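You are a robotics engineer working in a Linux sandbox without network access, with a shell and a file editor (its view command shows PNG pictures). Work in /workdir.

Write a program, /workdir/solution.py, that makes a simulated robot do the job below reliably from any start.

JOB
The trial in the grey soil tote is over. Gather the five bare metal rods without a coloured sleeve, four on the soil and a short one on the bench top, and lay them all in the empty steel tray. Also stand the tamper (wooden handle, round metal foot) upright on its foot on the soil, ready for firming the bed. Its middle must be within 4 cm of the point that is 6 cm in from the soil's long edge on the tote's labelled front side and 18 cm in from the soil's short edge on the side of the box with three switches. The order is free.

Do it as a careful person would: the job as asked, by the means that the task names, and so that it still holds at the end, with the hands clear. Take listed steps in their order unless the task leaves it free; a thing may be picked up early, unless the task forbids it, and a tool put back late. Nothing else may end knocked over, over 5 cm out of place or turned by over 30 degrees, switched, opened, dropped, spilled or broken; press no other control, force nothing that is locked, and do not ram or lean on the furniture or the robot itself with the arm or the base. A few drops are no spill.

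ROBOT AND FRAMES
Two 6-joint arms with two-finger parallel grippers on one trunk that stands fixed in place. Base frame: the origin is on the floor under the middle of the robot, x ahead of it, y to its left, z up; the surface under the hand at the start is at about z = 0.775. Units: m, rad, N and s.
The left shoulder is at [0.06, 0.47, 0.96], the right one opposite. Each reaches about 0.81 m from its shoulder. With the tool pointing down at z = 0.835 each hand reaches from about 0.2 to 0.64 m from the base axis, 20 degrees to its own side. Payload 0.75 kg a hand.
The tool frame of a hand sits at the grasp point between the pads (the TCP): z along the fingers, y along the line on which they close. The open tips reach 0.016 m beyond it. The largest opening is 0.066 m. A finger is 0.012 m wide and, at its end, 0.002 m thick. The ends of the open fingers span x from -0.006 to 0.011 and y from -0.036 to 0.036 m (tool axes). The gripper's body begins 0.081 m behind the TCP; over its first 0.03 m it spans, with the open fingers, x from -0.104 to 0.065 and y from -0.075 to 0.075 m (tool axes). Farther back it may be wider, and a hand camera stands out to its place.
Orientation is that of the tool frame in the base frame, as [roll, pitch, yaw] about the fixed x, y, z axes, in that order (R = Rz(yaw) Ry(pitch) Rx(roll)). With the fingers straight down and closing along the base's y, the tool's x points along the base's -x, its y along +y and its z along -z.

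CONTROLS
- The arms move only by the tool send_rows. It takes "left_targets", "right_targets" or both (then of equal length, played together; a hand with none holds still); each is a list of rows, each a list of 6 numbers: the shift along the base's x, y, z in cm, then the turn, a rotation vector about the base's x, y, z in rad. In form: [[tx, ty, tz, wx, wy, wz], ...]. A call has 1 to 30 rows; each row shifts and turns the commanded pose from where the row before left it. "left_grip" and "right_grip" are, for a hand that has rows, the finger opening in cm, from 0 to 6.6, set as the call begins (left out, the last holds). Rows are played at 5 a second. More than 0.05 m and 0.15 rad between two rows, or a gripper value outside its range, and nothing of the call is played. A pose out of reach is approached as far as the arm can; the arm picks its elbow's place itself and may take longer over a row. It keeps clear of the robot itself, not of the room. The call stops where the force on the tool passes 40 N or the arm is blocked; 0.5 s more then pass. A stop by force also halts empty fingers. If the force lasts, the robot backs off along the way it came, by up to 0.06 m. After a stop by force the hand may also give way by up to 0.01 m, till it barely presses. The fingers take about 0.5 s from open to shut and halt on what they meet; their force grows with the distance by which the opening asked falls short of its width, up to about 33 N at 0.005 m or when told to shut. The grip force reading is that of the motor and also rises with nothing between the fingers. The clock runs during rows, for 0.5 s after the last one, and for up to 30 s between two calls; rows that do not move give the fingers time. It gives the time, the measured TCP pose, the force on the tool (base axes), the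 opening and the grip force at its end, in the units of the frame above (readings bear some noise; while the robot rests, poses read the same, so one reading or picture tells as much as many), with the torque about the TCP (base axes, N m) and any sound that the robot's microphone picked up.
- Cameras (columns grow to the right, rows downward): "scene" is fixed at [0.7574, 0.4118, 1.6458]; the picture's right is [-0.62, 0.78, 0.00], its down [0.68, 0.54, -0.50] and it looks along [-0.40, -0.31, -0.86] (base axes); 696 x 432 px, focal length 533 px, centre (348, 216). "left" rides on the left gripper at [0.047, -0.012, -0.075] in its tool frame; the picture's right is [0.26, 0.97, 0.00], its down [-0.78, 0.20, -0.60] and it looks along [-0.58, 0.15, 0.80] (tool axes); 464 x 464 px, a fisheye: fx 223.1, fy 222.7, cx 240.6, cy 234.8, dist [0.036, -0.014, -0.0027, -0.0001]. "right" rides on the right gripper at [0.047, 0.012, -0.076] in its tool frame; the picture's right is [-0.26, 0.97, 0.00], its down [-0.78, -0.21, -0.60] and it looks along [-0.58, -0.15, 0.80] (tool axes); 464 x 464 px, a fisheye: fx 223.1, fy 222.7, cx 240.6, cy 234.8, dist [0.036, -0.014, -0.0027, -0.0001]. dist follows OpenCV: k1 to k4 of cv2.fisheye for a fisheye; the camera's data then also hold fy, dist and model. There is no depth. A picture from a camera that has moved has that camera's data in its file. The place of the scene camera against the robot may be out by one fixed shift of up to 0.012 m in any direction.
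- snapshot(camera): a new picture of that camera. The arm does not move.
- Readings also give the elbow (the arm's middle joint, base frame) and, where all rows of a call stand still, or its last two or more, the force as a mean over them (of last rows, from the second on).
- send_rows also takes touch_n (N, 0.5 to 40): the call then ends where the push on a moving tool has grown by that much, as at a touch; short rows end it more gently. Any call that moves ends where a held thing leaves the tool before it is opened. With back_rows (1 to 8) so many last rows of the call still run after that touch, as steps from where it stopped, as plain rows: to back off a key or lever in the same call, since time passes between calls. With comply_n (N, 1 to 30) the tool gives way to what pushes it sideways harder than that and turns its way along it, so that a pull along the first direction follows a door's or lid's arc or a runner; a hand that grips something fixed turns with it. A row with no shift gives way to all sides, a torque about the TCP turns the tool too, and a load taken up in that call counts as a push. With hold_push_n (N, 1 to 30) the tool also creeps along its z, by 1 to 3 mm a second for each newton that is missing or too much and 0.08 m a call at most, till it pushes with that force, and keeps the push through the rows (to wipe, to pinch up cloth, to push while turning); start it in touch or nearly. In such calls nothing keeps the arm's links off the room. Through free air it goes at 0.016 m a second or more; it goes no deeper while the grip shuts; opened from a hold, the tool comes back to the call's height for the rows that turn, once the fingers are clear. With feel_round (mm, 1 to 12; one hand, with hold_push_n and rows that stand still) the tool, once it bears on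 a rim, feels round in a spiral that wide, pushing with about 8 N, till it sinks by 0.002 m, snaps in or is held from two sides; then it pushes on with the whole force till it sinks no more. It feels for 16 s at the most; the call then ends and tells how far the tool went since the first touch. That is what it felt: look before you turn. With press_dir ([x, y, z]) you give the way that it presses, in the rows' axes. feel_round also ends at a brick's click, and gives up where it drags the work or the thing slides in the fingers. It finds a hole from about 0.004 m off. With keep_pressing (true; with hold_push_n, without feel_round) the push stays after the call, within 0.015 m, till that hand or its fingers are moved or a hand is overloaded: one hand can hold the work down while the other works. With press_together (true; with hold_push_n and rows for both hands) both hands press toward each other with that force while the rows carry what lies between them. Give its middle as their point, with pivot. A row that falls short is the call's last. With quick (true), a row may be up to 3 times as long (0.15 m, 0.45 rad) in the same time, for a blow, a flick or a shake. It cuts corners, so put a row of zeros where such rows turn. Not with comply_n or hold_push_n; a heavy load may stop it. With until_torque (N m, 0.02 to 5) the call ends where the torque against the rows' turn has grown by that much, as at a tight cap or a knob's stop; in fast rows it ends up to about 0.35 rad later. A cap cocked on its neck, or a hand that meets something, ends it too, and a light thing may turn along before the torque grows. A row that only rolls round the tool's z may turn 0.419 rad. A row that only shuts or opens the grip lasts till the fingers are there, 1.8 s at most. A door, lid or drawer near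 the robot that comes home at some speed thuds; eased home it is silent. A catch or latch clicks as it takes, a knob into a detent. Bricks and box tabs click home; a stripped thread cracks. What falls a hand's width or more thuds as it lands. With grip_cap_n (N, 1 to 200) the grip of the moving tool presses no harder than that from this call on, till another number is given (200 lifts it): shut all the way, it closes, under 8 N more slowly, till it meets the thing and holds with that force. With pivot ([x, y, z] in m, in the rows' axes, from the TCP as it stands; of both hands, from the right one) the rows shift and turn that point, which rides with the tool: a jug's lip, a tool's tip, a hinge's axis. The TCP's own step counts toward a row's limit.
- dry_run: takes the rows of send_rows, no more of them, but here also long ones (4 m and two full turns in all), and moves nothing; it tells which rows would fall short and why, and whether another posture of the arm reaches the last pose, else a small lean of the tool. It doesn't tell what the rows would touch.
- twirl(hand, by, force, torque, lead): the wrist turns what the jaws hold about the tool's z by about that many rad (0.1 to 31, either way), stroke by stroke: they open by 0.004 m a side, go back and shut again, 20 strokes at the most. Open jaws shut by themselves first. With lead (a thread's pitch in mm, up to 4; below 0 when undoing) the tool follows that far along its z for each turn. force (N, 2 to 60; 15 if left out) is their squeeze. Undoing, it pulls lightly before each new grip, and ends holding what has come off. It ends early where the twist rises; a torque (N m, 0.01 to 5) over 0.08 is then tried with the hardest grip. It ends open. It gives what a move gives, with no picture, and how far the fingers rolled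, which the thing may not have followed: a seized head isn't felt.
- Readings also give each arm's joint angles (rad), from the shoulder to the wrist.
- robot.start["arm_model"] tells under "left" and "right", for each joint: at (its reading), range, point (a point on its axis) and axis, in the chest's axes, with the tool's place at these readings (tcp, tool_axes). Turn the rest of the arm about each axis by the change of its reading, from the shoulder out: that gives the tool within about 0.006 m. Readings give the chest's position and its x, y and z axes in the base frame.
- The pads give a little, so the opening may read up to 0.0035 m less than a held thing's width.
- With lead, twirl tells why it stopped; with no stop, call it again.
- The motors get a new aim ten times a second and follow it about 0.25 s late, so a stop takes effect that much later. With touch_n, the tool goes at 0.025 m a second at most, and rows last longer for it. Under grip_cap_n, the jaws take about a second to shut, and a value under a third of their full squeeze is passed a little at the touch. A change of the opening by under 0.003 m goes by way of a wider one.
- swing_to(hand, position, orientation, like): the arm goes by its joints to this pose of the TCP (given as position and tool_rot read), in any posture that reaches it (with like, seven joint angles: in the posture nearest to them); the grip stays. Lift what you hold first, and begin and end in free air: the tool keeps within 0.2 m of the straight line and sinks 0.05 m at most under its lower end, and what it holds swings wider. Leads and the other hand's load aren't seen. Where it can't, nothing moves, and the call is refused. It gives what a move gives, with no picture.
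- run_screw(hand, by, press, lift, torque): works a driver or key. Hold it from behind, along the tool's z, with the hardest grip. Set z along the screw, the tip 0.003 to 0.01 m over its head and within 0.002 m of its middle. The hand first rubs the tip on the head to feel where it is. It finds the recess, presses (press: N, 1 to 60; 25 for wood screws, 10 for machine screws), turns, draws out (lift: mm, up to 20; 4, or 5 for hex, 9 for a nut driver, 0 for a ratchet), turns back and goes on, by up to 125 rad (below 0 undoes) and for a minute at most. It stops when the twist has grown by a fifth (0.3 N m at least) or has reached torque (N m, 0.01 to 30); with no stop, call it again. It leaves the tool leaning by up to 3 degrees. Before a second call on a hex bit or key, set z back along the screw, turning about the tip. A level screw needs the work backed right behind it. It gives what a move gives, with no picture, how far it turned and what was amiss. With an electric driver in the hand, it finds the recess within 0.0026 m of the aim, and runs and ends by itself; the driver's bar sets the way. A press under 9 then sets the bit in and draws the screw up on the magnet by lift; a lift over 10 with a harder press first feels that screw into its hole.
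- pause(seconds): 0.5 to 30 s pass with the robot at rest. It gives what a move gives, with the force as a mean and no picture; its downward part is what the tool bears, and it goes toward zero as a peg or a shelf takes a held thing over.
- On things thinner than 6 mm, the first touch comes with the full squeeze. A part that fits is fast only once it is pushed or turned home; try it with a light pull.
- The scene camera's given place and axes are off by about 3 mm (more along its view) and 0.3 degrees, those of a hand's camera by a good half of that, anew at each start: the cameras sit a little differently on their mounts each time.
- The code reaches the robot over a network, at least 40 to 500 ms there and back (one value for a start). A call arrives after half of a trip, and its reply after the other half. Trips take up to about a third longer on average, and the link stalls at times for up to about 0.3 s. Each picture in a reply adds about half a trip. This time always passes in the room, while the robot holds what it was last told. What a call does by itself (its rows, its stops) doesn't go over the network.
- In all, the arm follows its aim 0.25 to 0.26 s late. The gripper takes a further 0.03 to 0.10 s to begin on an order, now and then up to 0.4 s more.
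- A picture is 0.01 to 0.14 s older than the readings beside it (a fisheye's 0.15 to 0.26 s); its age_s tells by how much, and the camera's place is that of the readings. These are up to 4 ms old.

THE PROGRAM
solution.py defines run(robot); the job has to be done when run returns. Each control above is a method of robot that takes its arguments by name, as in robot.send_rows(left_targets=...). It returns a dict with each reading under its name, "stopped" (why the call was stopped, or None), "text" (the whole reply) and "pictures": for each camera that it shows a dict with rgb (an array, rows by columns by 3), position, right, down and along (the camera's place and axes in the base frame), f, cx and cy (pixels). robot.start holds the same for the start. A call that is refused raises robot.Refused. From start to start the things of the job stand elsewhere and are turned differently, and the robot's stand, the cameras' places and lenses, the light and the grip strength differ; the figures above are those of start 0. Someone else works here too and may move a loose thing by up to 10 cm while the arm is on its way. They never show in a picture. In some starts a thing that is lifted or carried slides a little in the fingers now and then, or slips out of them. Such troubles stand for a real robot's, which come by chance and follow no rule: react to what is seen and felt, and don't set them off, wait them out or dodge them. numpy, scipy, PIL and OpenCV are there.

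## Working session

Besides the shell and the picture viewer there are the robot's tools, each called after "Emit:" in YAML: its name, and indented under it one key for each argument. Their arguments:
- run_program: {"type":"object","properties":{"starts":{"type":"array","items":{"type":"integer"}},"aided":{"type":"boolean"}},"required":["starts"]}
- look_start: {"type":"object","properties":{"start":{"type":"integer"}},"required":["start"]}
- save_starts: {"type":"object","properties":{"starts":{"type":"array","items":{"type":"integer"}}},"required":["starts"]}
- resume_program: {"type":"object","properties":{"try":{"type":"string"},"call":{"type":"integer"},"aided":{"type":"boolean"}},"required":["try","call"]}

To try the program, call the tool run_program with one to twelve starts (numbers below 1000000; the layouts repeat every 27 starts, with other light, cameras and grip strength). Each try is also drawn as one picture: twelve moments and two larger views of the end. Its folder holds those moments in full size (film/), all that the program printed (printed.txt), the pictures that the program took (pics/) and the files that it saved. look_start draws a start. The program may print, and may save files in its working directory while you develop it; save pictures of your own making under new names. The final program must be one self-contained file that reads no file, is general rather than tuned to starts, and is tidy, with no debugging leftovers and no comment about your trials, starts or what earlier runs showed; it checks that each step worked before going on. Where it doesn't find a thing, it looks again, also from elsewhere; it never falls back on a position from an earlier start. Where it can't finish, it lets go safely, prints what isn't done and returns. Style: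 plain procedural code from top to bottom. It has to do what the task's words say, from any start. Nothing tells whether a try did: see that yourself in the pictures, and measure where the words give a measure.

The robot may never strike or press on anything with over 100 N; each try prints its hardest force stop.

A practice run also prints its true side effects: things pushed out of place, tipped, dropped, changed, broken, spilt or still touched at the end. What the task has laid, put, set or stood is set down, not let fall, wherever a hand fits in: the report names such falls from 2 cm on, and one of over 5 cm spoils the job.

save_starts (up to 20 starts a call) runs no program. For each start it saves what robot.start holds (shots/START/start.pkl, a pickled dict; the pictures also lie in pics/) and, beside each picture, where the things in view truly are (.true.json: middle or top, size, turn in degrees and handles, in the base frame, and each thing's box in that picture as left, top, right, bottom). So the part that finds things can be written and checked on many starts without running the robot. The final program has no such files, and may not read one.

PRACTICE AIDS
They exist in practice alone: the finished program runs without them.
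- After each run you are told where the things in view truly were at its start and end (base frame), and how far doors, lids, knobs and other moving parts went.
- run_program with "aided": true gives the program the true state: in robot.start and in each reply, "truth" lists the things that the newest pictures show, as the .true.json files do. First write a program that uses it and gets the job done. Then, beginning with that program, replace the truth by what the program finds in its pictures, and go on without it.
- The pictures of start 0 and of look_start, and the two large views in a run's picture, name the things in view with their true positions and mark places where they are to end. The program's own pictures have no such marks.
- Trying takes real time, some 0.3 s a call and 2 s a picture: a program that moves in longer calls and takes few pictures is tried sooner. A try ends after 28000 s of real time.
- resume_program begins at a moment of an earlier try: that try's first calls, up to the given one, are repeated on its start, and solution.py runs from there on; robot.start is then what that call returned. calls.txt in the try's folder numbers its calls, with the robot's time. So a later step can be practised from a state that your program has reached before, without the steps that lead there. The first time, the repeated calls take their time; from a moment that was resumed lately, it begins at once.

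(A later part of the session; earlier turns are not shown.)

View /workdir/v/a.png

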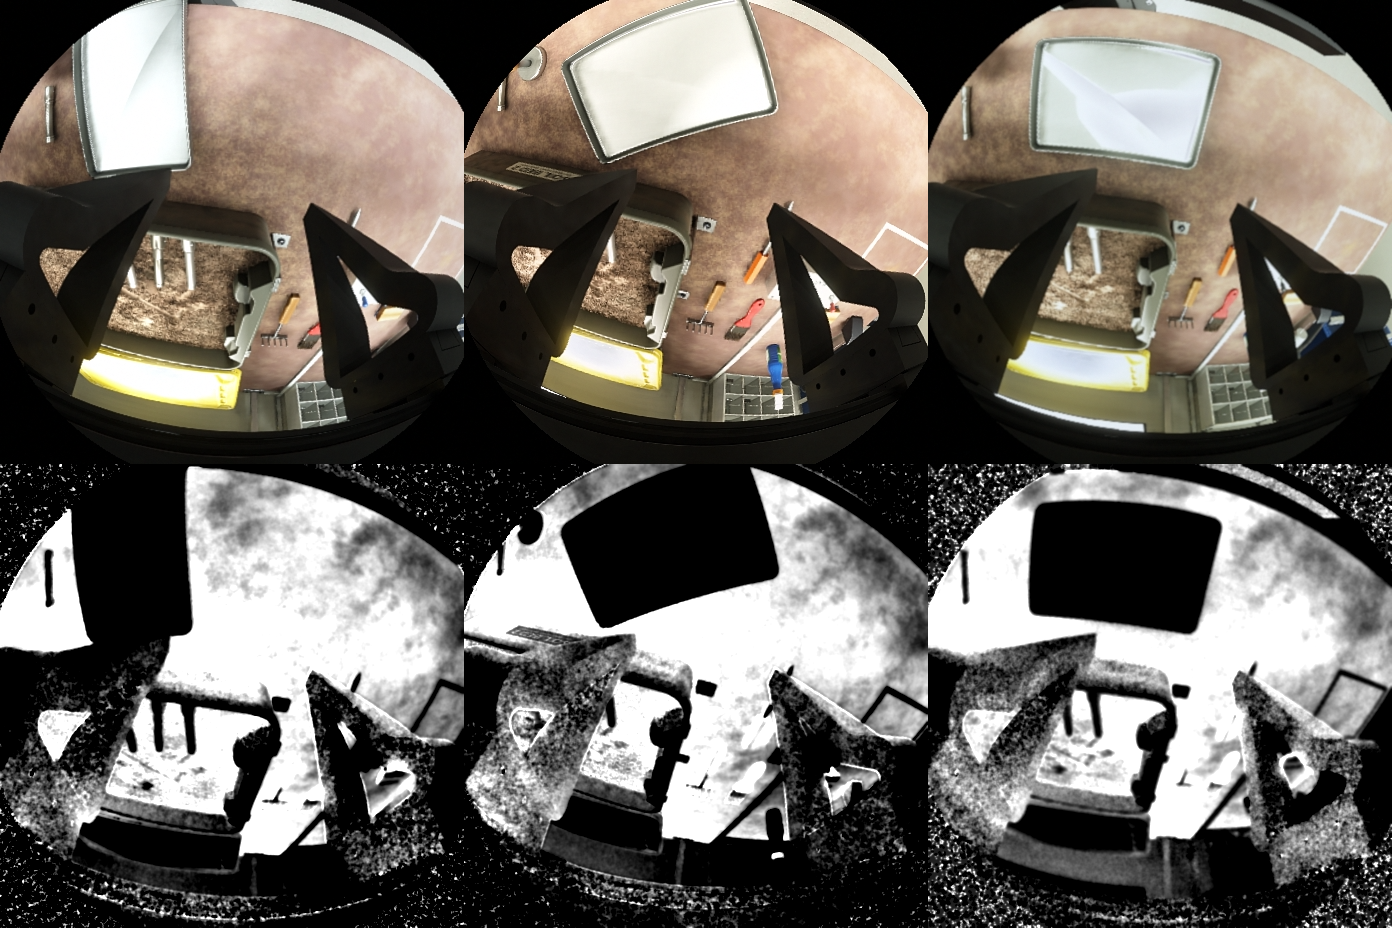

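```bash
cd /workdir; ls; wc -l src/*; cat build.sh strip.sh; cat src/a_head.py src/b_geom.py
```

```text
build.sh
clean.py
ed.py
exp
geo.py
kin.py
lk.py
log.txt
mech1.py
montage.py
o1
o2
pics
reg0.py
runs
shots
sol.py
solution.py
src
start0
strip.sh
summ.sh
t1.py
t2.py
t3.py
t4.py
t5.py
t_again.py
t_again2.py
t_again3.py
t_col.py
t_edge.py
t_err.py
t_fp.py
t_laid.py
t_lv.py
t_ly.py
t_plan.py
t_prof.py
t_prof2.py
t_prof3.py
t_sall.py
t_scene.py
t_scene2.py
t_shape.py
t_shape2.py
t_shine.py
t_shots.py
t_show.py
t_show2.py
t_tamper.py
t_tote2.py
t_tote3.py
t_tote4.py
t_tote5.py
t_tote6.py
t_tq.py
t_traydata.py
t_trayview.py
t_ts.py
t_tv.py
t_tv2.py
t_unused.py
t_w.py
t_wall.py
tau.py
tr.py
truecam.py
v
   60 src/a_head.py
  165 src/b_geom.py
   90 src/c_find.py
  217 src/d_rods.py
   73 src/e_register.py
  190 src/f_arm.py
  301 src/g_plan.py
  485 src/h_job.py
   53 src/x_dev.py
 1634 total
#!/bin/bash
cd /workdir && cat src/[a-z]_*.py > ${1:-sol.py}
#!/bin/bash
cd /workdir && cat $(ls src/[a-z]_*.py | grep -v x_dev) | grep -v '# DEV$' > ${1:-clean.py}
"""Gather the bare rods into the steel tray and stand the tamper on the soil."""
import cv2
import numpy as np
from scipy.optimize import least_squares, linear_sum_assignment
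from scipy.spatial.transform import Rotation

# Sizes of the things (m).  A rounded rectangle is (half length, half width, corner radius).
BENCH = 0.775
SOIL = BENCH + 0.073
SOIL_GRAIN = SOIL - 0.004            # the height at which the soil's texture shows
RIM = BENCH + 0.122
TOTE_RIM = (0.200, 0.300, 0.045)     # the tote's x runs from its labelled front to its back
TOTE_BASE = (0.193, 0.294, 0.045)
TOTE_MOUTH = (0.192, 0.270, 0.030)
TOTE_BED = (0.191, 0.263, 0.030)
TOTE_LUGS = 0.243                    # lugs stand in from the tote's short sides as far as this
SOIL_EDGES = (0.195, 0.295)
TAMPER_GOAL = np.array([0.06 - SOIL_EDGES[0], SOIL_EDGES[1] - 0.18])     # in the tote's frame
TRAY_FLOOR = BENCH + 0.003
TRAY_TOP = BENCH + 0.025
TRAY_RIM = (0.150, 0.100, 0.020)
TRAY_BASE = (0.146, 0.096, 0.018)
ROD_COUNT, ROD_LENGTH = 5, 0.125
ROD_AXIS = 0.010                     # a lying rod's axis above what it lies on
SHAFT = 0.0085
FOOT_RADIUS, FOOT_HEIGHT = 0.035, 0.012
HANDLE_RADIUS, HANDLE_FROM, TAMPER_HEIGHT = 0.015, 0.048, 0.135
LYING_SLANT, LYING_GRIP = 1.73, 0.021     # a lying tamper: its axis from upright, its gripped point over the ground
FAINT_FIT, CLEAR_FIT = 0.42, 0.57    # how well a picture fits the tamper: it may be there; it is there
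UP = np.array([0.0, 0.0, 1.0])
NOWHERE = np.array([9.0, 9.0, 0.0])   # the place of a tray that has not been found

# The robot.  A pose is (x, y, z, yaw, roll, pitch) of the TCP: with all angles zero the fingers point down and close
# along y; pitch tips them toward the heading yaw and roll leans them about that heading.
SHOULDER = {'left': np.array([0.06, 0.47, 0.96]), 'right': np.array([0.06, -0.47, 0.96])}
UPPER_ARM, FOREARM, HAND_LENGTH = 0.306, 0.300, 0.200
EASY_REACH, FULL_REACH = 0.565, 0.596       # shoulder to wrist
PARKED = {'left': np.array([0.27, 0.58, 1.08, 0, 0, 0]), 'right': np.array([0.27, -0.55, 1.08, 0, 0, 0])}
OVERVIEW = np.array([0.45, 0.15, 1.15, 0, 0, 0.2])
LOOKOUTS = (('left', (-0.12, 0.1)), ('left', (-0.35, -0.12)), ('left', (-0.35, 0.3)), ('right', (-0.35, -0.35)),
            ('right', (-0.35, -0.65)), ('right', (-0.15, -0.15)), ('left', (-0.35, 0.6)))     # in the tote's frame
PLINTH_FRONT, PLINTH_TOP = 0.173, 0.835     # the robot keeps its hands out of this corner, where its own body is
WIDE_OPEN, HANDLE_OPENING, ROD_OPENING = 0.066, 0.05, 0.029
PAD = np.array([0.005, 0.0, 0.007])         # where a rod's axis lies between the pads, in tool axes
HANDLE_PAD = np.array([0.003, 0.0, -0.004])  # and where the tamper's handle does
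FOOT_PAD = np.array([0.003, 0.0, 0.028])    # and the middle of its foot, when it is taken by that
HANDLE_GRIP = 0.100                         # the height at which the handle is gripped
HEADROOM = 0.04
PICTURE_AGE = 0.5                           # s by which a hand camera's picture may lag
STILL = [0.0] * 6
FORBIDDEN = 20                              # the cost of a pose that must not be used
DETOUR = 5                                  # the cost of setting a thing down on the bench on its way
MOST_STEPS, MOST_MISSES = 24, 4             # carries in all; failed tries of a hand at one spot

# The hand's outlines (x, z) in tool axes: a finger, then the body's parts, each with its half width in y.
FINGER = ((-0.004, 0.016), (0.011, 0.016), (0.028, -0.045), (0.02, -0.081), (-0.02, -0.081), (-0.026, -0.045))
HAND_PARTS = ((((0.055, -0.069), (0.065, -0.083), (0.049, -0.095), (0.039, -0.081)), 0.024),
              (((-0.022, -0.081), (0.022, -0.081), (0.022, -0.111), (-0.022, -0.111)), 0.075),
              (((-0.06, -0.103), (-0.1, -0.086), (-0.11, -0.11), (-0.07, -0.13), (-0.02, -0.125)), 0.024),
              (((-0.028, -0.111), (0.028, -0.111), (0.035, -0.23), (-0.035, -0.23)), 0.04))


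# ---------------------------------------------------------------- geometry

def heading(yaw):
    return np.stack([np.cos(yaw), np.sin(yaw)], -1)


def across(yaw):
    return np.stack([-np.sin(yaw), np.cos(yaw)], -1)


def unit(vectors):
    return vectors / np.linalg.norm(vectors, axis=-1, keepdims=True)


def wrap(angle, period=2 * np.pi):
    return (angle + period / 2) % period - period / 2


def to_local(points, place):
    """Coordinates of points in the frame of a place (x, y, yaw)."""
    x, y = points[..., 0] - place[0], points[..., 1] - place[1]
    return np.stack([x * np.cos(place[2]) + y * np.sin(place[2]), y * np.cos(place[2]) - x * np.sin(place[2])], -1)


def to_world(local, place):
    return place[:2] + local[..., :1] * heading(place[2]) + local[..., 1:2] * across(place[2])


def outside(points, place, shape):
    """Signed distance from points to a rounded rectangle, negative inside it."""
    local = np.abs(to_local(points, place))
    x, y = local[..., 0] - shape[0] + shape[2], local[..., 1] - shape[1] + shape[2]
    return np.sqrt(np.maximum(x, 0) ** 2 + np.maximum(y, 0) ** 2) + np.minimum(np.maximum(x, y), 0) - shape[2]


def outline(shape, per_side):
    """Points and outward normals round a rounded rectangle."""
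    core = np.array(shape[:2]) - shape[2]
    corners = core * np.array([[1, -1], [1, 1], [-1, 1], [-1, -1], [1, -1]])
    points, angles = [], []
    for side in range(4):
        count = per_side[side % 2]
        share = (np.arange(count)[:, None] + 0.5) / max(count, 1)
        points += list(corners[side] + share * (corners[side + 1] - corners[side])) + [corners[side + 1]] * 4
        angles += [side * np.pi / 2] * count + list((side + np.arange(0.125, 1, 0.25)) * np.pi / 2)
    normals = heading(np.array(angles))
    return np.array(points) + shape[2] * normals, normals


def best_place(score, start, spans, steps, rounds):
    """Grid search for the highest score, narrowed round by round.  Gives the place and its score."""
    best, spans, steps = np.array(start, float), np.array(spans, float), np.array(steps, float)
    for _ in range(rounds):
        axes = [mid + step * np.arange(-round(span / step), round(span / step) + 1)
                for mid, span, step in zip(best, spans, steps)]
        places = np.stack(np.meshgrid(*axes, indexing='ij'), -1).reshape(-1, len(best))
        scores = np.concatenate([score(places[k:k + 4000]) for k in range(0, len(places), 4000)])
        best = places[np.argmax(scores)]
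        spans, steps = np.minimum(spans, 1.5 * steps), steps / 2
    return best, scores.max()


# ---------------------------------------------------------------- pictures

def project(picture, points):
    """Pixels at which a picture shows these points."""
    local = (points - picture['position']) @ picture['axes'].T
    radius = np.hypot(local[..., 0], local[..., 1]) + 1e-9
    if picture.get('model') == 'fisheye':
        angle = np.arctan2(radius, local[..., 2])
        scale = angle * np.polyval(np.r_[picture['dist'][::-1], 1], angle ** 2) / radius
    else:
        scale = 1 / np.maximum(local[..., 2], 1e-3)
    focal = np.array([picture['f'], picture.get('fy', picture['f'])])
    return (np.array([picture['cx'], picture['cy']]) + focal * local[..., :2] * scale[..., None]).astype(np.float32)


def sample(image, pixels):
    flat = pixels.reshape(-1, 2).astype(np.float32)
    padded = np.pad(flat, ((0, -len(flat) % 1000), (0, 0))).reshape(-1, 1000, 2)
    values = cv2.remap(image, padded, None, cv2.INTER_LINEAR)
    return values.reshape((-1,) + image.shape[2:])[:len(flat)].reshape(pixels.shape[:-1] + image.shape[2:])


def disc(size, step):
    count = int(size / step) | 1
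    return cv2.getStructuringElement(cv2.MORPH_ELLIPSE, (count, count))


def colour_cast(picture):
    """The redness that grey things and brown things (bench, soil) have in this camera."""
    rgb = cv2.GaussianBlur(picture['rgb'].astype(np.float32), (0, 0), 0.8)
    lit = rgb[(rgb[..., 1] > 45) & (rgb[..., 1] < 220)]
    red = np.clip((lit[:, 0] - lit[:, 1]) / (lit[:, 0] + lit[:, 1] + 10), -0.12, 0.2)
    grey, brown = np.percentile(red, [5, 95])
    for _ in range(10):
        split = (grey + brown) / 2
        grey, brown = np.median(red[red < split]), np.median(red[red >= split])
    yellow = (lit[:, 1] - lit[:, 2]) / (lit[:, 1] + lit[:, 2] + 10)
    return grey, brown, np.median(yellow[red >= split])


def wood_map(rgb, brown, ground_yellow):
    """Where a picture shows wood: brown but yellower than the ground, pale yellow if bright, and the glare in between."""
    r, g, b = np.moveaxis(rgb, -1, 0)
    yellow = (g - b) / np.minimum(g + b + 10, 240)
    wood = np.maximum(np.clip((yellow - ground_yellow - 0.07) / 0.07, 0, 1) * np.clip(2 * brown - 0.6, 0, 1),
                      np.clip((r - 225) / 12, 0, 1) * np.clip((2 * g - b - r - 20) / 10, 0, 1) * (r > g - 2))
    enclosed = cv2.morphologyEx(cv2.morphologyEx(wood, cv2.MORPH_OPEN, np.ones((2, 2))), cv2.MORPH_CLOSE, disc(41, 1))
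    return np.where(r > 238, np.maximum(wood, enclosed), wood).astype(np.float32)


def prepared(picture, cast):
    """A picture with its axes and its maps: redness, brown, wood, lit (neither black nor off the picture) and log."""
    rgb = cv2.GaussianBlur(picture['rgb'].astype(np.float32), (0, 0), 0.7)
    red = (rgb[..., 0] - rgb[..., 1]) / (rgb[..., 0] + rgb[..., 1] + 10)
    redness = ((red - cast[0]) / (cast[1] - cast[0])).astype(np.float32)
    brown = np.clip(redness, 0, 1)
    return dict(picture, position=np.array(picture['position'], float),
                axes=np.array([picture['right'], picture['down'], picture['along']], float),
                redness=redness, brown=brown, wood=wood_map(rgb, brown, cast[2]),
                lit=(rgb.max(-1) > 8).astype(np.float32), log=np.log(picture['rgb'].astype(np.float32) + 12))


def behind_fingers(picture, points):
    """Which of these points a hand camera's own fingers hide."""
    eye, gap = picture['eye_in_hand'], picture['gap']
    sight = (points - picture['position']) @ picture['hand_axes']
    reach = (0.011 - eye[0]) / np.minimum(sight[..., 0], -1e-6)
    beside, depth = np.abs(eye[1] + reach * sight[..., 1]) - gap / 2, eye[2] + reach * sight[..., 2]
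    outer = np.maximum(0.022 - 0.62 * beside, -0.018)
    return (depth < np.minimum(outer, 0.036 + 3 * beside)) & (beside > -0.018) | (depth < -0.07)


def top_view(picture, middle, half, z, step):
    """The picture as seen straight from above on the level plane at z."""
    xs, ys = [mid + np.arange(-span, span + step / 2, step) for mid, span in zip(middle, half)]
    points = np.stack(np.meshgrid(xs, ys, [z], indexing='ij'), -1)[:, :, 0]
    pixels = project(picture, points)
    view = {name: sample(picture[name], pixels) for name in ('redness', 'brown', 'wood', 'lit', 'log')}
    view['lit'] = view['lit'] > 0.99
    if 'hand_axes' in picture:
        view['lit'] &= ~behind_fingers(picture, points) & (unit(picture['position'] - points)[..., 2] > 0.35)
        view['lit'] &= np.linalg.norm(pixels - [picture['cx'], picture['cy']], axis=-1) < 1.05 * picture['f']
    return dict(view, points=points, origin=points[0, 0, :2], step=step, z=z, eye=picture['position'])


def at(view, image, points):
    return sample(image, ((points[..., :2] - view['origin']) / view['step'])[..., ::-1])


def slide(points, eye, z_from, z_to):
    """Where the lines of sight through points at one height pass another height."""
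    return eye[:2] + (points[..., :2] - eye[:2]) * (eye[2] - z_to) / (eye[2] - z_from)


def clear_of_tote(view, tote):
    """For each point of a top view: by how much its line of sight misses the tote's walls."""
    def distance(z, shape):
        return outside(slide(view['points'], view['eye'], view['z'], z), tote, shape)
    if view['z'] > SOIL - 0.02:
        return -np.maximum(distance(RIM, TOTE_MOUTH), distance(SOIL, TOTE_BED))
    return np.minimum.reduce([distance(z, TOTE_RIM) for z in np.linspace(max(view['z'], BENCH), RIM, 4)])
```

```bash
cd /workdir; cat -n src/c_find.py
```

```text
     1	
     2	
     3	# ---------------------------------------------------------------- finding things
     4	
     5	def silhouette(view, places, rings, per_side, hole=False):
     6	    """Outline in a top view of a body spanned by rings (shape, z), for many places at once."""
     7	    forward, sideways = heading(places[:, 2])[:, None], across(places[:, 2])[:, None]
     8	    edge = None
     9	    for shape, z in rings:
    10	        local, normals = outline(shape, per_side)
    11	        normals = normals[:, :1] * forward + normals[:, 1:] * sideways
    12	        points = slide(places[:, None, :2] + local[:, :1] * forward + local[:, 1:] * sideways,
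    13	                       view['eye'], z, view['z'])
    14	        if edge is not None:
    15	            farther = ((points - edge) * normals).sum(-1, keepdims=True) > 0
    16	            points = np.where(farther != hole, points, edge)
    17	        edge = points
    18	    return edge, normals
    19	
    20	
    21	def rise(view, image, seen, points, normals, width):
    22	    """Mean rise of an image across an outline, counted where both sides of it are seen."""
    23	    signed = np.dstack([image, seen]).astype(np.float32)
    24	    beyond, within = at(view, signed, points + width * normals), at(view, signed, points - width * normals)
    25	    return ((beyond[..., 0] - within[..., 0]) * np.minimum(beyond[..., 1], within[..., 1]) ** 2).mean(-1)
    26	
    27	
    28	def blurred(view, image, size):
    29	    return cv2.GaussianBlur(image.astype(np.float32), (0, 0), size / view['step'])
    30	
    31	
    32	def find_tote(picture):
    33	    """Place (x, y, yaw) of the tote, a grey band between the brown bench and the brown soil, and how well it fits."""
    34	    view = top_view(picture, (0.7, 0.1), (0.5, 0.75), RIM, 0.002)
    35	    ground = blurred(view, np.clip(4 * view['brown'] - 2.7, 0, 1) * view['lit'], 0.003)
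    36	    place, spans, steps = (0.75, 0.1, 0.0), (0.2, 0.36, 0.6), (0.012, 0.018, 0.05)
    37	    for width, rounds in ((0.008, 2), (0.003, 3)):
    38	        brown = blurred(view, np.clip(2 * view['brown'] - 0.8, 0, 1), width / 2)
    39	
    40	        def score(places):
    41	            outer = silhouette(view, places, [(TOTE_RIM, RIM), (TOTE_BASE, BENCH)], (18, 10))
    42	            inner = silhouette(view, places, [(TOTE_MOUTH, RIM), (TOTE_BED, SOIL)], (18, 10), hole=True)
    43	            return (rise(view, brown, view['lit'], *outer, width) - rise(view, brown, view['lit'], *inner, width)
    44	                    - 0.6 * at(view, ground, (outer[0] + inner[0]) / 2).mean(-1))
    45	
    46	        place, quality = best_place(score, place, spans, steps, rounds)
    47	        spans, steps = (0.012, 0.012, 0.04), (0.003, 0.003, 0.01)
    48	    return place, quality
    49	
    50	
    51	def find_bench_edge(picture, tote):
    52	    """A place on the bench's front edge, with its x pointing across the bench."""
    53	    front = to_world(np.array([-TOTE_RIM[0] - 0.35, 0.0]), tote)
    54	    view = top_view(picture, front, (0.3, 0.7), BENCH, 0.003)
    55	    brown, along = blurred(view, view['brown'], 0.003), np.linspace(-0.6, 0.6, 80)[:, None]
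    56	
    57	    def score(lines):
    58	        normals = heading(lines[:, 1])[:, None]
    59	        return rise(view, brown, view['lit'], front + lines[:, :1, None] * normals + along * across(lines[:, 1])[:, None],
    60	                    normals, 0.008)
    61	
    62	    (offset, yaw), _ = best_place(score, (0, tote[2]), (0.2, 0.1), (0.004, 0.01), 2)
    63	    return np.r_[front + offset * heading(yaw), yaw]
    64	
    65	
    66	def find_tray(picture, tote, near=None):
    67	    """Place (x, y, yaw of the long side) of the tray: grey on brown, with a sharp rim."""
    68	    front = to_world(np.array([-TOTE_RIM[0] - 0.2, 0.0]), tote)
    69	    view = top_view(picture, front if near is None else near[:2], (0.38, 0.7) if near is None else (0.22, 0.22),
    70	                    TRAY_TOP, 0.002 if near is None else 0.001)
    71	    seen = view['lit'] & (clear_of_tote(view, tote) > 0.002)
    72	    light = view['log'].mean(-1)
    73	    line = np.clip(4 * np.abs(blurred(view, light, 0.001) - blurred(view, light, 0.003)), 0, 0.5) * seen
    74	    if near is None:
    75	        place, spans, steps = (*front, 0.0), (0.16, 0.48, np.pi / 2), (0.01, 0.01, 0.08)
    76	    else:
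    77	        place, spans, steps = near, (0.024, 0.024, 0.16), (0.004, 0.004, 0.04)
    78	    for width, rounds in ((0.008, 2), (0.003, 4)):
    79	        brown, rim = blurred(view, view['brown'], width / 2), blurred(view, line, width / 2)
    80	        filled = blurred(view, view['brown'] * seen, 0.01)
    81	
    82	        def score(places):
    83	            edge, normals = silhouette(view, places, [(TRAY_RIM, TRAY_TOP), (TRAY_BASE, BENCH)], (10, 16))
    84	            top = silhouette(view, places, [(TRAY_RIM, TRAY_TOP)], (10, 16))[0] - 0.002 * normals
    85	            return (rise(view, brown, seen, edge, normals, width) + at(view, rim, top).mean(-1)
    86	                    - 0.5 * at(view, filled, top[:, ::3] - 0.035 * normals[:, ::3]).mean(-1))
    87	
    88	        place, quality = best_place(score, place, spans, steps, rounds)
    89	        spans, steps = (0.012, 0.012, 0.08), (0.003, 0.003, 0.02)
    90	    return place, quality
```

```bash
cd /workdir; cat -n src/d_rods.py src/e_register.py | cut -c1-200
```

```text
     1	
     2	
     3	def bar_filter(view, yaw, offset, width):
     4	    """Kernel that averages over a bar 0.07 m long, set sideways by offset."""
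     5	    ticks = np.arange(-round(0.04 / view['step']), round(0.04 / view['step']) + 1) * view['step']
     6	    local = to_local(np.stack(np.meshgrid(ticks, ticks, indexing='ij'), -1), np.array([0, 0, yaw]))
     7	    kernel = np.clip((width / 2 - np.abs(local[..., 1] - offset)) / view['step'] + 0.5, 0, 1)
     8	    kernel *= np.abs(local[..., 0]) < 0.035
     9	    return (kernel / kernel.sum()).astype(np.float32)
    10	
    11	
    12	def measure_rod(view, metal, seen, place):
    13	    """Trace the rod that passes through a place: middle, direction (head to tip), length.  None if it is no rod."""
    14	    along, sideways = np.arange(-0.16, 0.1601, 0.002), np.arange(-0.024, 0.0241, 0.0005)
    15	    local = np.stack(np.meshgrid(along, sideways, indexing='ij'), -1)
    16	    centre, axis = len(along) // 2, len(sideways) // 2
    17	    for _ in range(3):
    18	        points = to_world(local, place)
    19	        strip, known = at(view, metal, points), at(view, seen.astype(np.float32), points) > 0.9
    20	        on_rod = np.convolve(strip[:, axis - 8:axis + 9].mean(1), np.ones(3) / 3, 'same') > 0.45
    21	        first, last = centre - np.argmin(on_rod[centre::-1]) + 1, centre + np.argmin(on_rod[centre:]) - 1
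    22	        if last - first < 20:
    23	            return None
    24	        rows = np.arange(first, last + 1)
    25	        edges = []
    26	        for half, sure in ((strip[rows, axis::-1], known[rows, axis::-1]), (strip[rows, axis:], known[rows, axis:])):
    27	            index = np.argmax(half < 0.5, axis=1)
    28	            found = (index > 6) & sure[np.arange(len(rows)), np.minimum(index + 2, axis)]
    29	            edges.append(np.where(found, (index - 0.5) * 0.0005, np.nan))
    30	        sight = np.r_[view['eye'][:2] - place[:2], view['eye'][2] - view['z']]
    31	        stretch = np.hypot(1, sight[:2] @ across(place[2]) / sight[2])
    32	        widths, middles = (edges[0] + edges[1]) / stretch, (edges[1] - edges[0]) / 2
    33	        if np.isfinite(middles).sum() < 12:
    34	            middles = np.where(np.isfinite(edges[0]), SHAFT * stretch - edges[0], edges[1] - SHAFT * stretch)
    35	        good = np.isfinite(middles)
    36	        if good.sum() < 12:
    37	            return None
    38	        line = least_squares(lambda k: k[0] + k[1] * along[rows][good] - middles[good], [0, 0],
    39	                             loss='cauchy', f_scale=0.0007).x
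    40	        middle = (along[first] + along[last]) / 2
    41	        ends_seen = [known[max(first - 3, 0), axis], known[min(last + 3, len(along) - 1), axis]]
    42	        place = np.r_[to_world(np.array([middle, line[0] + line[1] * middle]), place), place[2] + np.arctan(line[1])]
    43	    width = np.nanmedian(widths) if np.isfinite(widths).any() else 2 * SHAFT
    44	    bulk = [np.nan_to_num(widths[part], nan=width + 0.003).mean() for part in (slice(5, 17), slice(-17, -5))]
    45	    if bulk[1] > bulk[0]:
    46	        place[2] += np.pi
    47	        ends_seen.reverse()
    48	    return dict(place=place, length=along[last] - along[first], width=width, ends_seen=ends_seen)
    49	
    50	
    51	def shine(view, rod):
    52	    """How much the light changes across a bar: 1 on round metal, little on a pale streak of the ground."""
    53	    along, sideways = np.linspace(-0.35, 0.35, 30) * rod['length'], np.linspace(-0.012, 0.012, 25)
    54	    points = to_world(np.stack(np.meshgrid(along, sideways, indexing='ij'), -1), rod['place'])
    55	    return min(np.ptp(np.median(at(view, view['log'], points).mean(-1), axis=0)) / 0.9, 1)
    56	
    57	
    58	def rod_distance(points, rod):
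    59	    """Level distance from points to a rod's axis."""
    60	    local = np.abs(to_local(points, rod['place']))
    61	    return np.hypot(np.maximum(local[..., 0] - rod['length'] / 2, 0), local[..., 1])
    62	
    63	
    64	def clear_of_tamper(view, tamper):
    65	    """Which points of a top view the tamper doesn't hide."""
    66	    clear = np.ones_like(view['lit'])
    67	    for centre, radius in tamper_balls(tamper) if tamper else []:
    68	        clear &= np.linalg.norm(slide(view['points'], view['eye'], view['z'], centre[2]) - centre[:2], axis=-1) > radius
    69	    return clear
    70	
    71	
    72	def find_rods(picture, world, ground, middle, half, step):
    73	    """The bare rods that lie on the soil or on the bench: grey bars on brown."""
    74	    view = top_view(picture, middle, half, ground + ROD_AXIS, step)
    75	    seen = view['lit'] & (clear_of_tote(view, world['tote']) > 0.001) & clear_of_tamper(view, world['tamper'])
    76	    if ground == SOIL:
    77	        seen &= np.abs(to_local(view['points'], world['tote'])[..., 1]) < TOTE_LUGS
    78	    else:
    79	        seen &= to_local(slide(view['points'], view['eye'], view['z'], BENCH), world['edge'])[..., 0] > 0.004
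    80	        for z in (BENCH, TRAY_TOP):
    81	            seen &= outside(slide(view['points'], view['eye'], view['z'], z), world['tray'], TRAY_RIM) > 0.003
    82	    grey = ((view['brown'] < 0.5) & seen).astype(np.uint8)
    83	    seen &= cv2.dilate(cv2.morphologyEx(grey, cv2.MORPH_OPEN, disc(0.065, step)), disc(0.008, step)) == 0
    84	    if not seen.any():
    85	        return []
    86	    redness = view['redness'] / max(np.median(view['redness'][seen]), 0.7)
    87	    metal = (np.clip(1.55 - 2 * redness, 0, 1) * seen).astype(np.float32)
    88	    yaws = np.arange(0, np.pi, np.pi / 30)
    89	    ridges = np.array([cv2.filter2D(metal, -1, bar_filter(view, yaw, 0, 0.012) - bar_filter(view, yaw, 0.016, 0.005) / 2
    90	                                    - bar_filter(view, yaw, -0.016, 0.005) / 2, borderType=cv2.BORDER_CONSTANT)
    91	                       for yaw in yaws])
    92	    strength, rods = ridges.max(0), []
    93	    for _ in range(14):
    94	        peak = np.unravel_index(np.argmax(strength), strength.shape)
    95	        if strength[peak] < 0.42:
    96	            break
    97	        place = np.r_[view['points'][peak][:2], yaws[np.argmax(ridges[:, peak[0], peak[1]])]]
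    98	        rod = measure_rod(view, metal, seen, place)
    99	        if rod is not None:
   100	            shortest = 0.085 if all(rod['ends_seen']) else 0.05
   101	            fresh = all(rod_distance(rod['place'], other) > 0.01 for other in rods)
   102	            rod.update(ground=ground, strength=strength[peak] * shine(view, rod))
   103	            if shortest < rod['length'] < 0.17 and 0.007 < rod['width'] < 0.028 and fresh:
   104	                rods.append(rod)
   105	            strength[rod_distance(view['points'], rod) < 0.014] = 0
   106	        strength[rod_distance(view['points'], dict(place=place, length=0.05)) < 0.012] = 0
   107	    return rods
   108	
   109	
   110	def find_laid_rods(picture, world):
   111	    """The rods in the tray: bars warmer in colour than its floor and, where a hand's camera sees it glare, darker."""
   112	    tray = world['tray']
   113	    view = top_view(picture, tray[:2], (0.16, 0.16), TRAY_FLOOR + ROD_AXIS, 0.001)
   114	    seen = view['lit'] & clear_of_tamper(view, world['tamper']) & (clear_of_tote(view, world['tote']) > 0.003)
   115	    seen &= outside(view['points'], tray, TRAY_RIM) < -0.008
   116	    shade = 3.5 * (view['log'][..., 2] - view['log'][..., 0]) + ('hand_axes' in picture) * view['log'].mean(-1)
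   117	    layers = np.dstack([blurred(view, shade, 0.001), seen]).astype(np.float32)
   118	    local = (view['points'][..., :2] - tray[:2]).astype(np.float32)
   119	    places, spots, edges = [], [], []
   120	    for yaw in np.arange(0, np.pi, np.pi / 60):
   121	        points = to_world(local, np.r_[tray[:2], yaw].astype(np.float32))
   122	        turned, known = np.moveaxis(at(view, layers, points), -1, 0)
   123	        slope = np.gradient(turned, axis=1) * (known > 0.99)
   124	        slope /= np.abs(slope) + 0.02
   125	        sides = [np.roll(cv2.dilate(way * slope, np.ones((1, 5))), -10 * way, axis=1) for way in (-1, 1)]
   126	        strength = cv2.blur(np.minimum(*[cv2.blur(side, (1, 115)) for side in sides]), (3, 15))
   127	        for row, column in np.argwhere((strength == cv2.dilate(strength, np.ones((41, 9)))) & (strength > 0.3)):
   128	            rows, columns = np.arange(row - 57, row + 58) % len(local), (column + np.array([[-10], [10]])) % len(local)
   129	            if outside(points[rows, column], tray, TRAY_BASE).max() < -0.003:
   130	                places.append(np.r_[points[row, column], yaw].astype(float))
   131	                spots.append(points[rows, columns])
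   132	                edges.append([side[rows, column] for side in sides])
   133	    rods, spots, edges = [], np.array(spots), np.array(edges)
   134	    while len(edges) and len(rods) < ROD_COUNT:
   135	        strength = edges.mean(-1).min(-1)
   136	        if strength.max() < 0.38:
   137	            break
   138	        rods.append(dict(place=places[np.argmax(strength)], length=ROD_LENGTH, ends_seen=[True, True],
   139	                         ground=TRAY_FLOOR, strength=strength.max()))
   140	        edges *= rod_distance(spots, rods[-1]) > 0.0135
   141	    return rods
   142	
   143	
   144	def tamper_balls(tamper):
   145	    """The tamper as a chain of balls (centre, radius)."""
   146	    foot, axis = tamper['foot'], tamper['axis']
   147	    side = np.cross(axis, [1, 0, 0] if axis[2] > 0.7 else UP)
   148	    side /= np.linalg.norm(side)
   149	    ring = [np.cos(a) * side + np.sin(a) * np.cross(axis, side) for a in np.arange(0, 2 * np.pi, np.pi / 6)]
   150	    balls = [(foot + 0.006 * axis + 0.027 * spoke, 0.011) for spoke in ring] + [(foot + 0.006 * axis, 0.02)]
   151	    balls += [(foot + height * axis, 0.009) for height in np.arange(0.02, HANDLE_FROM, 0.01)]
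   152	    return balls + [(foot + height * axis, HANDLE_RADIUS + 0.001) for height in np.arange(HANDLE_FROM + 0.01, 0.126, 0.01)]
   153	
   154	
   155	def tamper_places(places, ground, lying):
   156	    """Feet and axes of tampers that stand or lie with the point at which they are gripped over these places."""
   157	    slant = LYING_SLANT if lying else 0.0
   158	    axes = np.c_[np.sin(slant) * heading(places[:, 2]), np.full(len(places), np.cos(slant))]
   159	    grips = np.c_[places[:, :2], np.full(len(places), ground + (LYING_GRIP if lying else HANDLE_GRIP))]
   160	    return grips - HANDLE_GRIP * axes, axes
   161	
   162	
   163	def tamper_fit(picture, feet, axes):
   164	    """How well a picture shows tampers with these feet and axes: the wooden handle, and the grey disc and shaft."""
   165	    feet, axes = feet[:, None], axes[:, None]
   166	
   167	    def look(name, points):
   168	        return sample(picture[name], project(picture, points))
   169	
   170	    handle = feet + np.linspace(HANDLE_FROM + 0.006, TAMPER_HEIGHT - 0.012, 7)[:, None] * axes
   171	    side = unit(np.cross(axes, handle - picture['position']))
   172	    ends = feet + np.array([HANDLE_FROM - 0.014, TAMPER_HEIGHT + 0.012])[:, None] * axes
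   173	    wooden = (sum(look('wood', handle + 0.008 * way * side) - look('wood', handle + 0.021 * way * side)
   174	                  for way in (-1, 1)).mean(-1) / 2 - 0.15 * look('wood', ends).sum(-1))
   175	    level, angles = unit(np.cross(axes, UP + [1e-6, 0, 0])), np.arange(0.1, 2 * np.pi, np.pi / 8)[:, None]
   176	    spokes = np.cos(angles) * level + np.sin(angles) * np.cross(axes, level)
   177	    rim = feet + FOOT_HEIGHT / 2 * axes + FOOT_RADIUS * spokes
   178	    normals = unit(np.cross(np.cross(axes, spokes), rim - picture['position']))
   179	    normals *= np.sign((normals * spokes).sum(-1, keepdims=True))
   180	    rim += FOOT_HEIGHT / 2 * np.sign((normals * axes).sum(-1, keepdims=True)) * axes
   181	    grey = (1 - look('brown', rim - 0.004 * normals)) * look('lit', rim - 0.004 * normals)
   182	    if 'hand_axes' in picture:
   183	        grey *= ~behind_fingers(picture, rim)
   184	    step = np.abs(look('log', rim + 0.004 * normals) - look('log', rim - 0.004 * normals)).mean(-1)
   185	    edge = np.maximum(look('brown', rim + 0.004 * normals), np.minimum(step / 0.6, 0.7))
   186	    shaft = feet + np.linspace(FOOT_HEIGHT + 0.014, HANDLE_FROM - 0.006, 3)[:, None] * axes
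   187	    lights = np.stack([look('log', shaft + offset * side[:, :1]).mean((1, 2)) for offset in np.linspace(-0.011, 0.011, 9)])
   188	    return 0.55 * wooden, 0.38 * (grey * edge).mean(-1) + 0.07 * np.minimum(np.ptp(lights, axis=0), 1)
   189	
   190	
   191	def find_tamper(picture, tote, ground, middle, half):
   192	    """The tamper, standing or lying on this ground, and how well it fits the picture."""
   193	    def in_sight(points):
   194	        past_rim = slide(points, picture['position'], points[:, 2:], np.maximum(points[:, 2:], RIM))
   195	        return (outside(past_rim, tote, TOTE_RIM) > -0.005) | (ground == SOIL)
   196	
   197	    found = []
   198	    for lying in (False, True):
   199	        def score(places):
   200	            feet, axes = tamper_places(places, ground, lying)
   201	            inside = np.maximum(outside(feet, tote, TOTE_BED), outside(places, tote, TOTE_BED))
   202	            beside = np.minimum(outside(feet, tote, TOTE_BASE), outside(places, tote, TOTE_BASE))
   203	            likely = (inside < 0.01 if ground == SOIL else beside > -0.005)
   204	            grips = feet + HANDLE_GRIP * axes
   205	            likely &= (sample(picture['wood'], project(picture, grips)) > 0.2) & in_sight(grips + 0.015 * UP)
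   206	            if 'hand_axes' in picture:
   207	                likely &= (np.linalg.norm(grips - picture['position'], axis=1) < 0.5) & ~behind_fingers(picture, grips)
   208	            scores = np.zeros(len(places))
   209	            if likely.any():
   210	                wood, metal = tamper_fit(picture, feet[likely], axes[likely])
   211	                scores[likely] = wood + metal * in_sight(feet[likely] + 0.015 * UP)
   212	            return scores
   213	
   214	        place, quality = best_place(score, (*middle, 0), (*half, np.pi * lying), (0.006, 0.006, 0.2), 4)
   215	        feet, axes = tamper_places(place[None], ground, lying)
   216	        found.append(dict(foot=feet[0], axis=axes[0], ground=ground, lying=lying, quality=quality))
   217	    return max(found, key=lambda tamper: tamper['quality'] - 0.03 * tamper['lying'])
   218	
   219	
   220	# ---------------------------------------------------------------- where the hand truly is
   221	
   222	def grain(view, tote):
   223	    """The fine texture of the brown ground in a top view (zero elsewhere), and where that ground is."""
   224	    ground = (view['brown'] > 0.5) & view['lit'] & (clear_of_tote(view, tote) > 0.004)
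   225	    ground = cv2.morphologyEx(ground.astype(np.uint8), cv2.MORPH_CLOSE, np.ones((3, 3)))
   226	    ground = cv2.erode(ground, np.ones((3, 3))).astype(np.float32)
   227	    layers = np.dstack([view['log'].mean(-1), 2 * (view['log'][..., 1] - view['log'][..., 2])]) * ground[..., None]
   228	    fine, coarse = [blurred(view, layers, size) / (blurred(view, ground, size)[..., None] + 1e-4)
   229	                    for size in (0.0015, 0.008)]
   230	    return np.clip(fine - coarse, -0.2, 0.2) * ground[..., None], ground
   231	
   232	
   233	def shifted(picture, change):
   234	    """The picture with its camera shifted by change[:3] and turned by change[3:]."""
   235	    turn = Rotation.from_rotvec(change[3:]).as_matrix()
   236	    return dict(picture, position=picture['position'] + change[:3], axes=picture['axes'] @ turn.T,
   237	                hand_axes=turn @ picture['hand_axes'])
   238	
   239	
   240	def match_ground(picture, scene, tote, reach):
   241	    """Patches of ground in both pictures: their directions in the hand camera, their places and their likeness."""
   242	    sights, places, likeness = [], [], []
   243	    step, size = 0.0015, 14
   244	    slack = int(np.ceil(reach / step))
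   245	    for z in (BENCH, SOIL_GRAIN):
   246	        half = min(0.3, 1.7 * (picture['position'][2] - z) + 0.03)
   247	        view = top_view(picture, picture['position'][:2], (half, half), z, step)
   248	        mine, my_ground = grain(view, tote)
   249	        theirs, their_ground = grain(top_view(scene, picture['position'][:2], (half, half), z, step), tote)
   250	        theirs = np.pad(theirs, ((slack, slack), (slack, slack), (0, 0)))
   251	        for row in range(size, len(mine) - size, size):
   252	            for column in range(size, len(mine) - size, size):
   253	                patch = np.s_[row - size:row + size + 1, column - size:column + size + 1]
   254	                if my_ground[patch].mean() < 0.45 or their_ground[patch].mean() < 0.35:
   255	                    continue
   256	                window = theirs[row - size:row + size + 1 + 2 * slack, column - size:column + size + 1 + 2 * slack]
   257	                fits = cv2.matchTemplate(window, mine[patch], cv2.TM_CCORR_NORMED)
   258	                i, j = np.unravel_index(np.argmax(fits), fits.shape)
   259	                if fits[i, j] < 0.3 or min(i, j) == 0 or max(i, j) == 2 * slack:
   260	                    continue
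   261	                fraction = [(a - c) / (2 * (a - 2 * b + c) - 1e-9) for a, b, c in (fits[i - 1:i + 2, j], fits[i, j - 1:j + 2])]
   262	                point = view['points'][row, column]
   263	                sights.append(picture['axes'] @ (point - picture['position']))
   264	                places.append(point + step * np.array([i - slack + fraction[0], j - slack + fraction[1], 0]))
   265	                likeness.append(fits[i, j])
   266	    return np.array(sights), np.array(places), np.array(likeness)
   267	
   268	
   269	def register(picture, scene, tote, doubt):
   270	    """Correct a hand camera's place by the ground's texture as the scene camera sees it.  None if too little matches."""
   271	    change = np.zeros(6)
   272	    for reach, scales in ((doubt, (0.015, 0.007, 0.003)), (0.007, (0.003, 0.002))):
   273	        sights, places, likeness = match_ground(shifted(picture, change), scene, tote, reach)
   274	        DEV['reg'] = len(places)  # DEV
   275	        if len(places) < 10:
   276	            return None
   277	
   278	        def misses(trial):
   279	            camera = shifted(picture, trial)
   280	            rays = sights @ camera['axes']
   281	            depth = (places[:, 2] - camera['position'][2]) / rays[:, 2]
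   282	            return (camera['position'] + rays * depth[:, None] - places)[:, :2]
   283	
   284	        for scale in np.repeat(scales, 3):
   285	            weights = likeness / (1 + (np.linalg.norm(misses(change), axis=1) / scale) ** 2)
   286	            change = least_squares(lambda trial: np.r_[(misses(trial) * weights[:, None]).ravel() / 0.002,
   287	                                                       trial[:3] / (doubt / 4), trial[3:] / doubt], change).x
   288	    agreeing = np.linalg.norm(misses(change), axis=1) < 0.003
   289	    DEV['reg'] = (int(agreeing.sum()), len(agreeing))  # DEV
   290	    return shifted(picture, change) if agreeing.sum() >= 10 and agreeing.mean() > 0.5 else None
```

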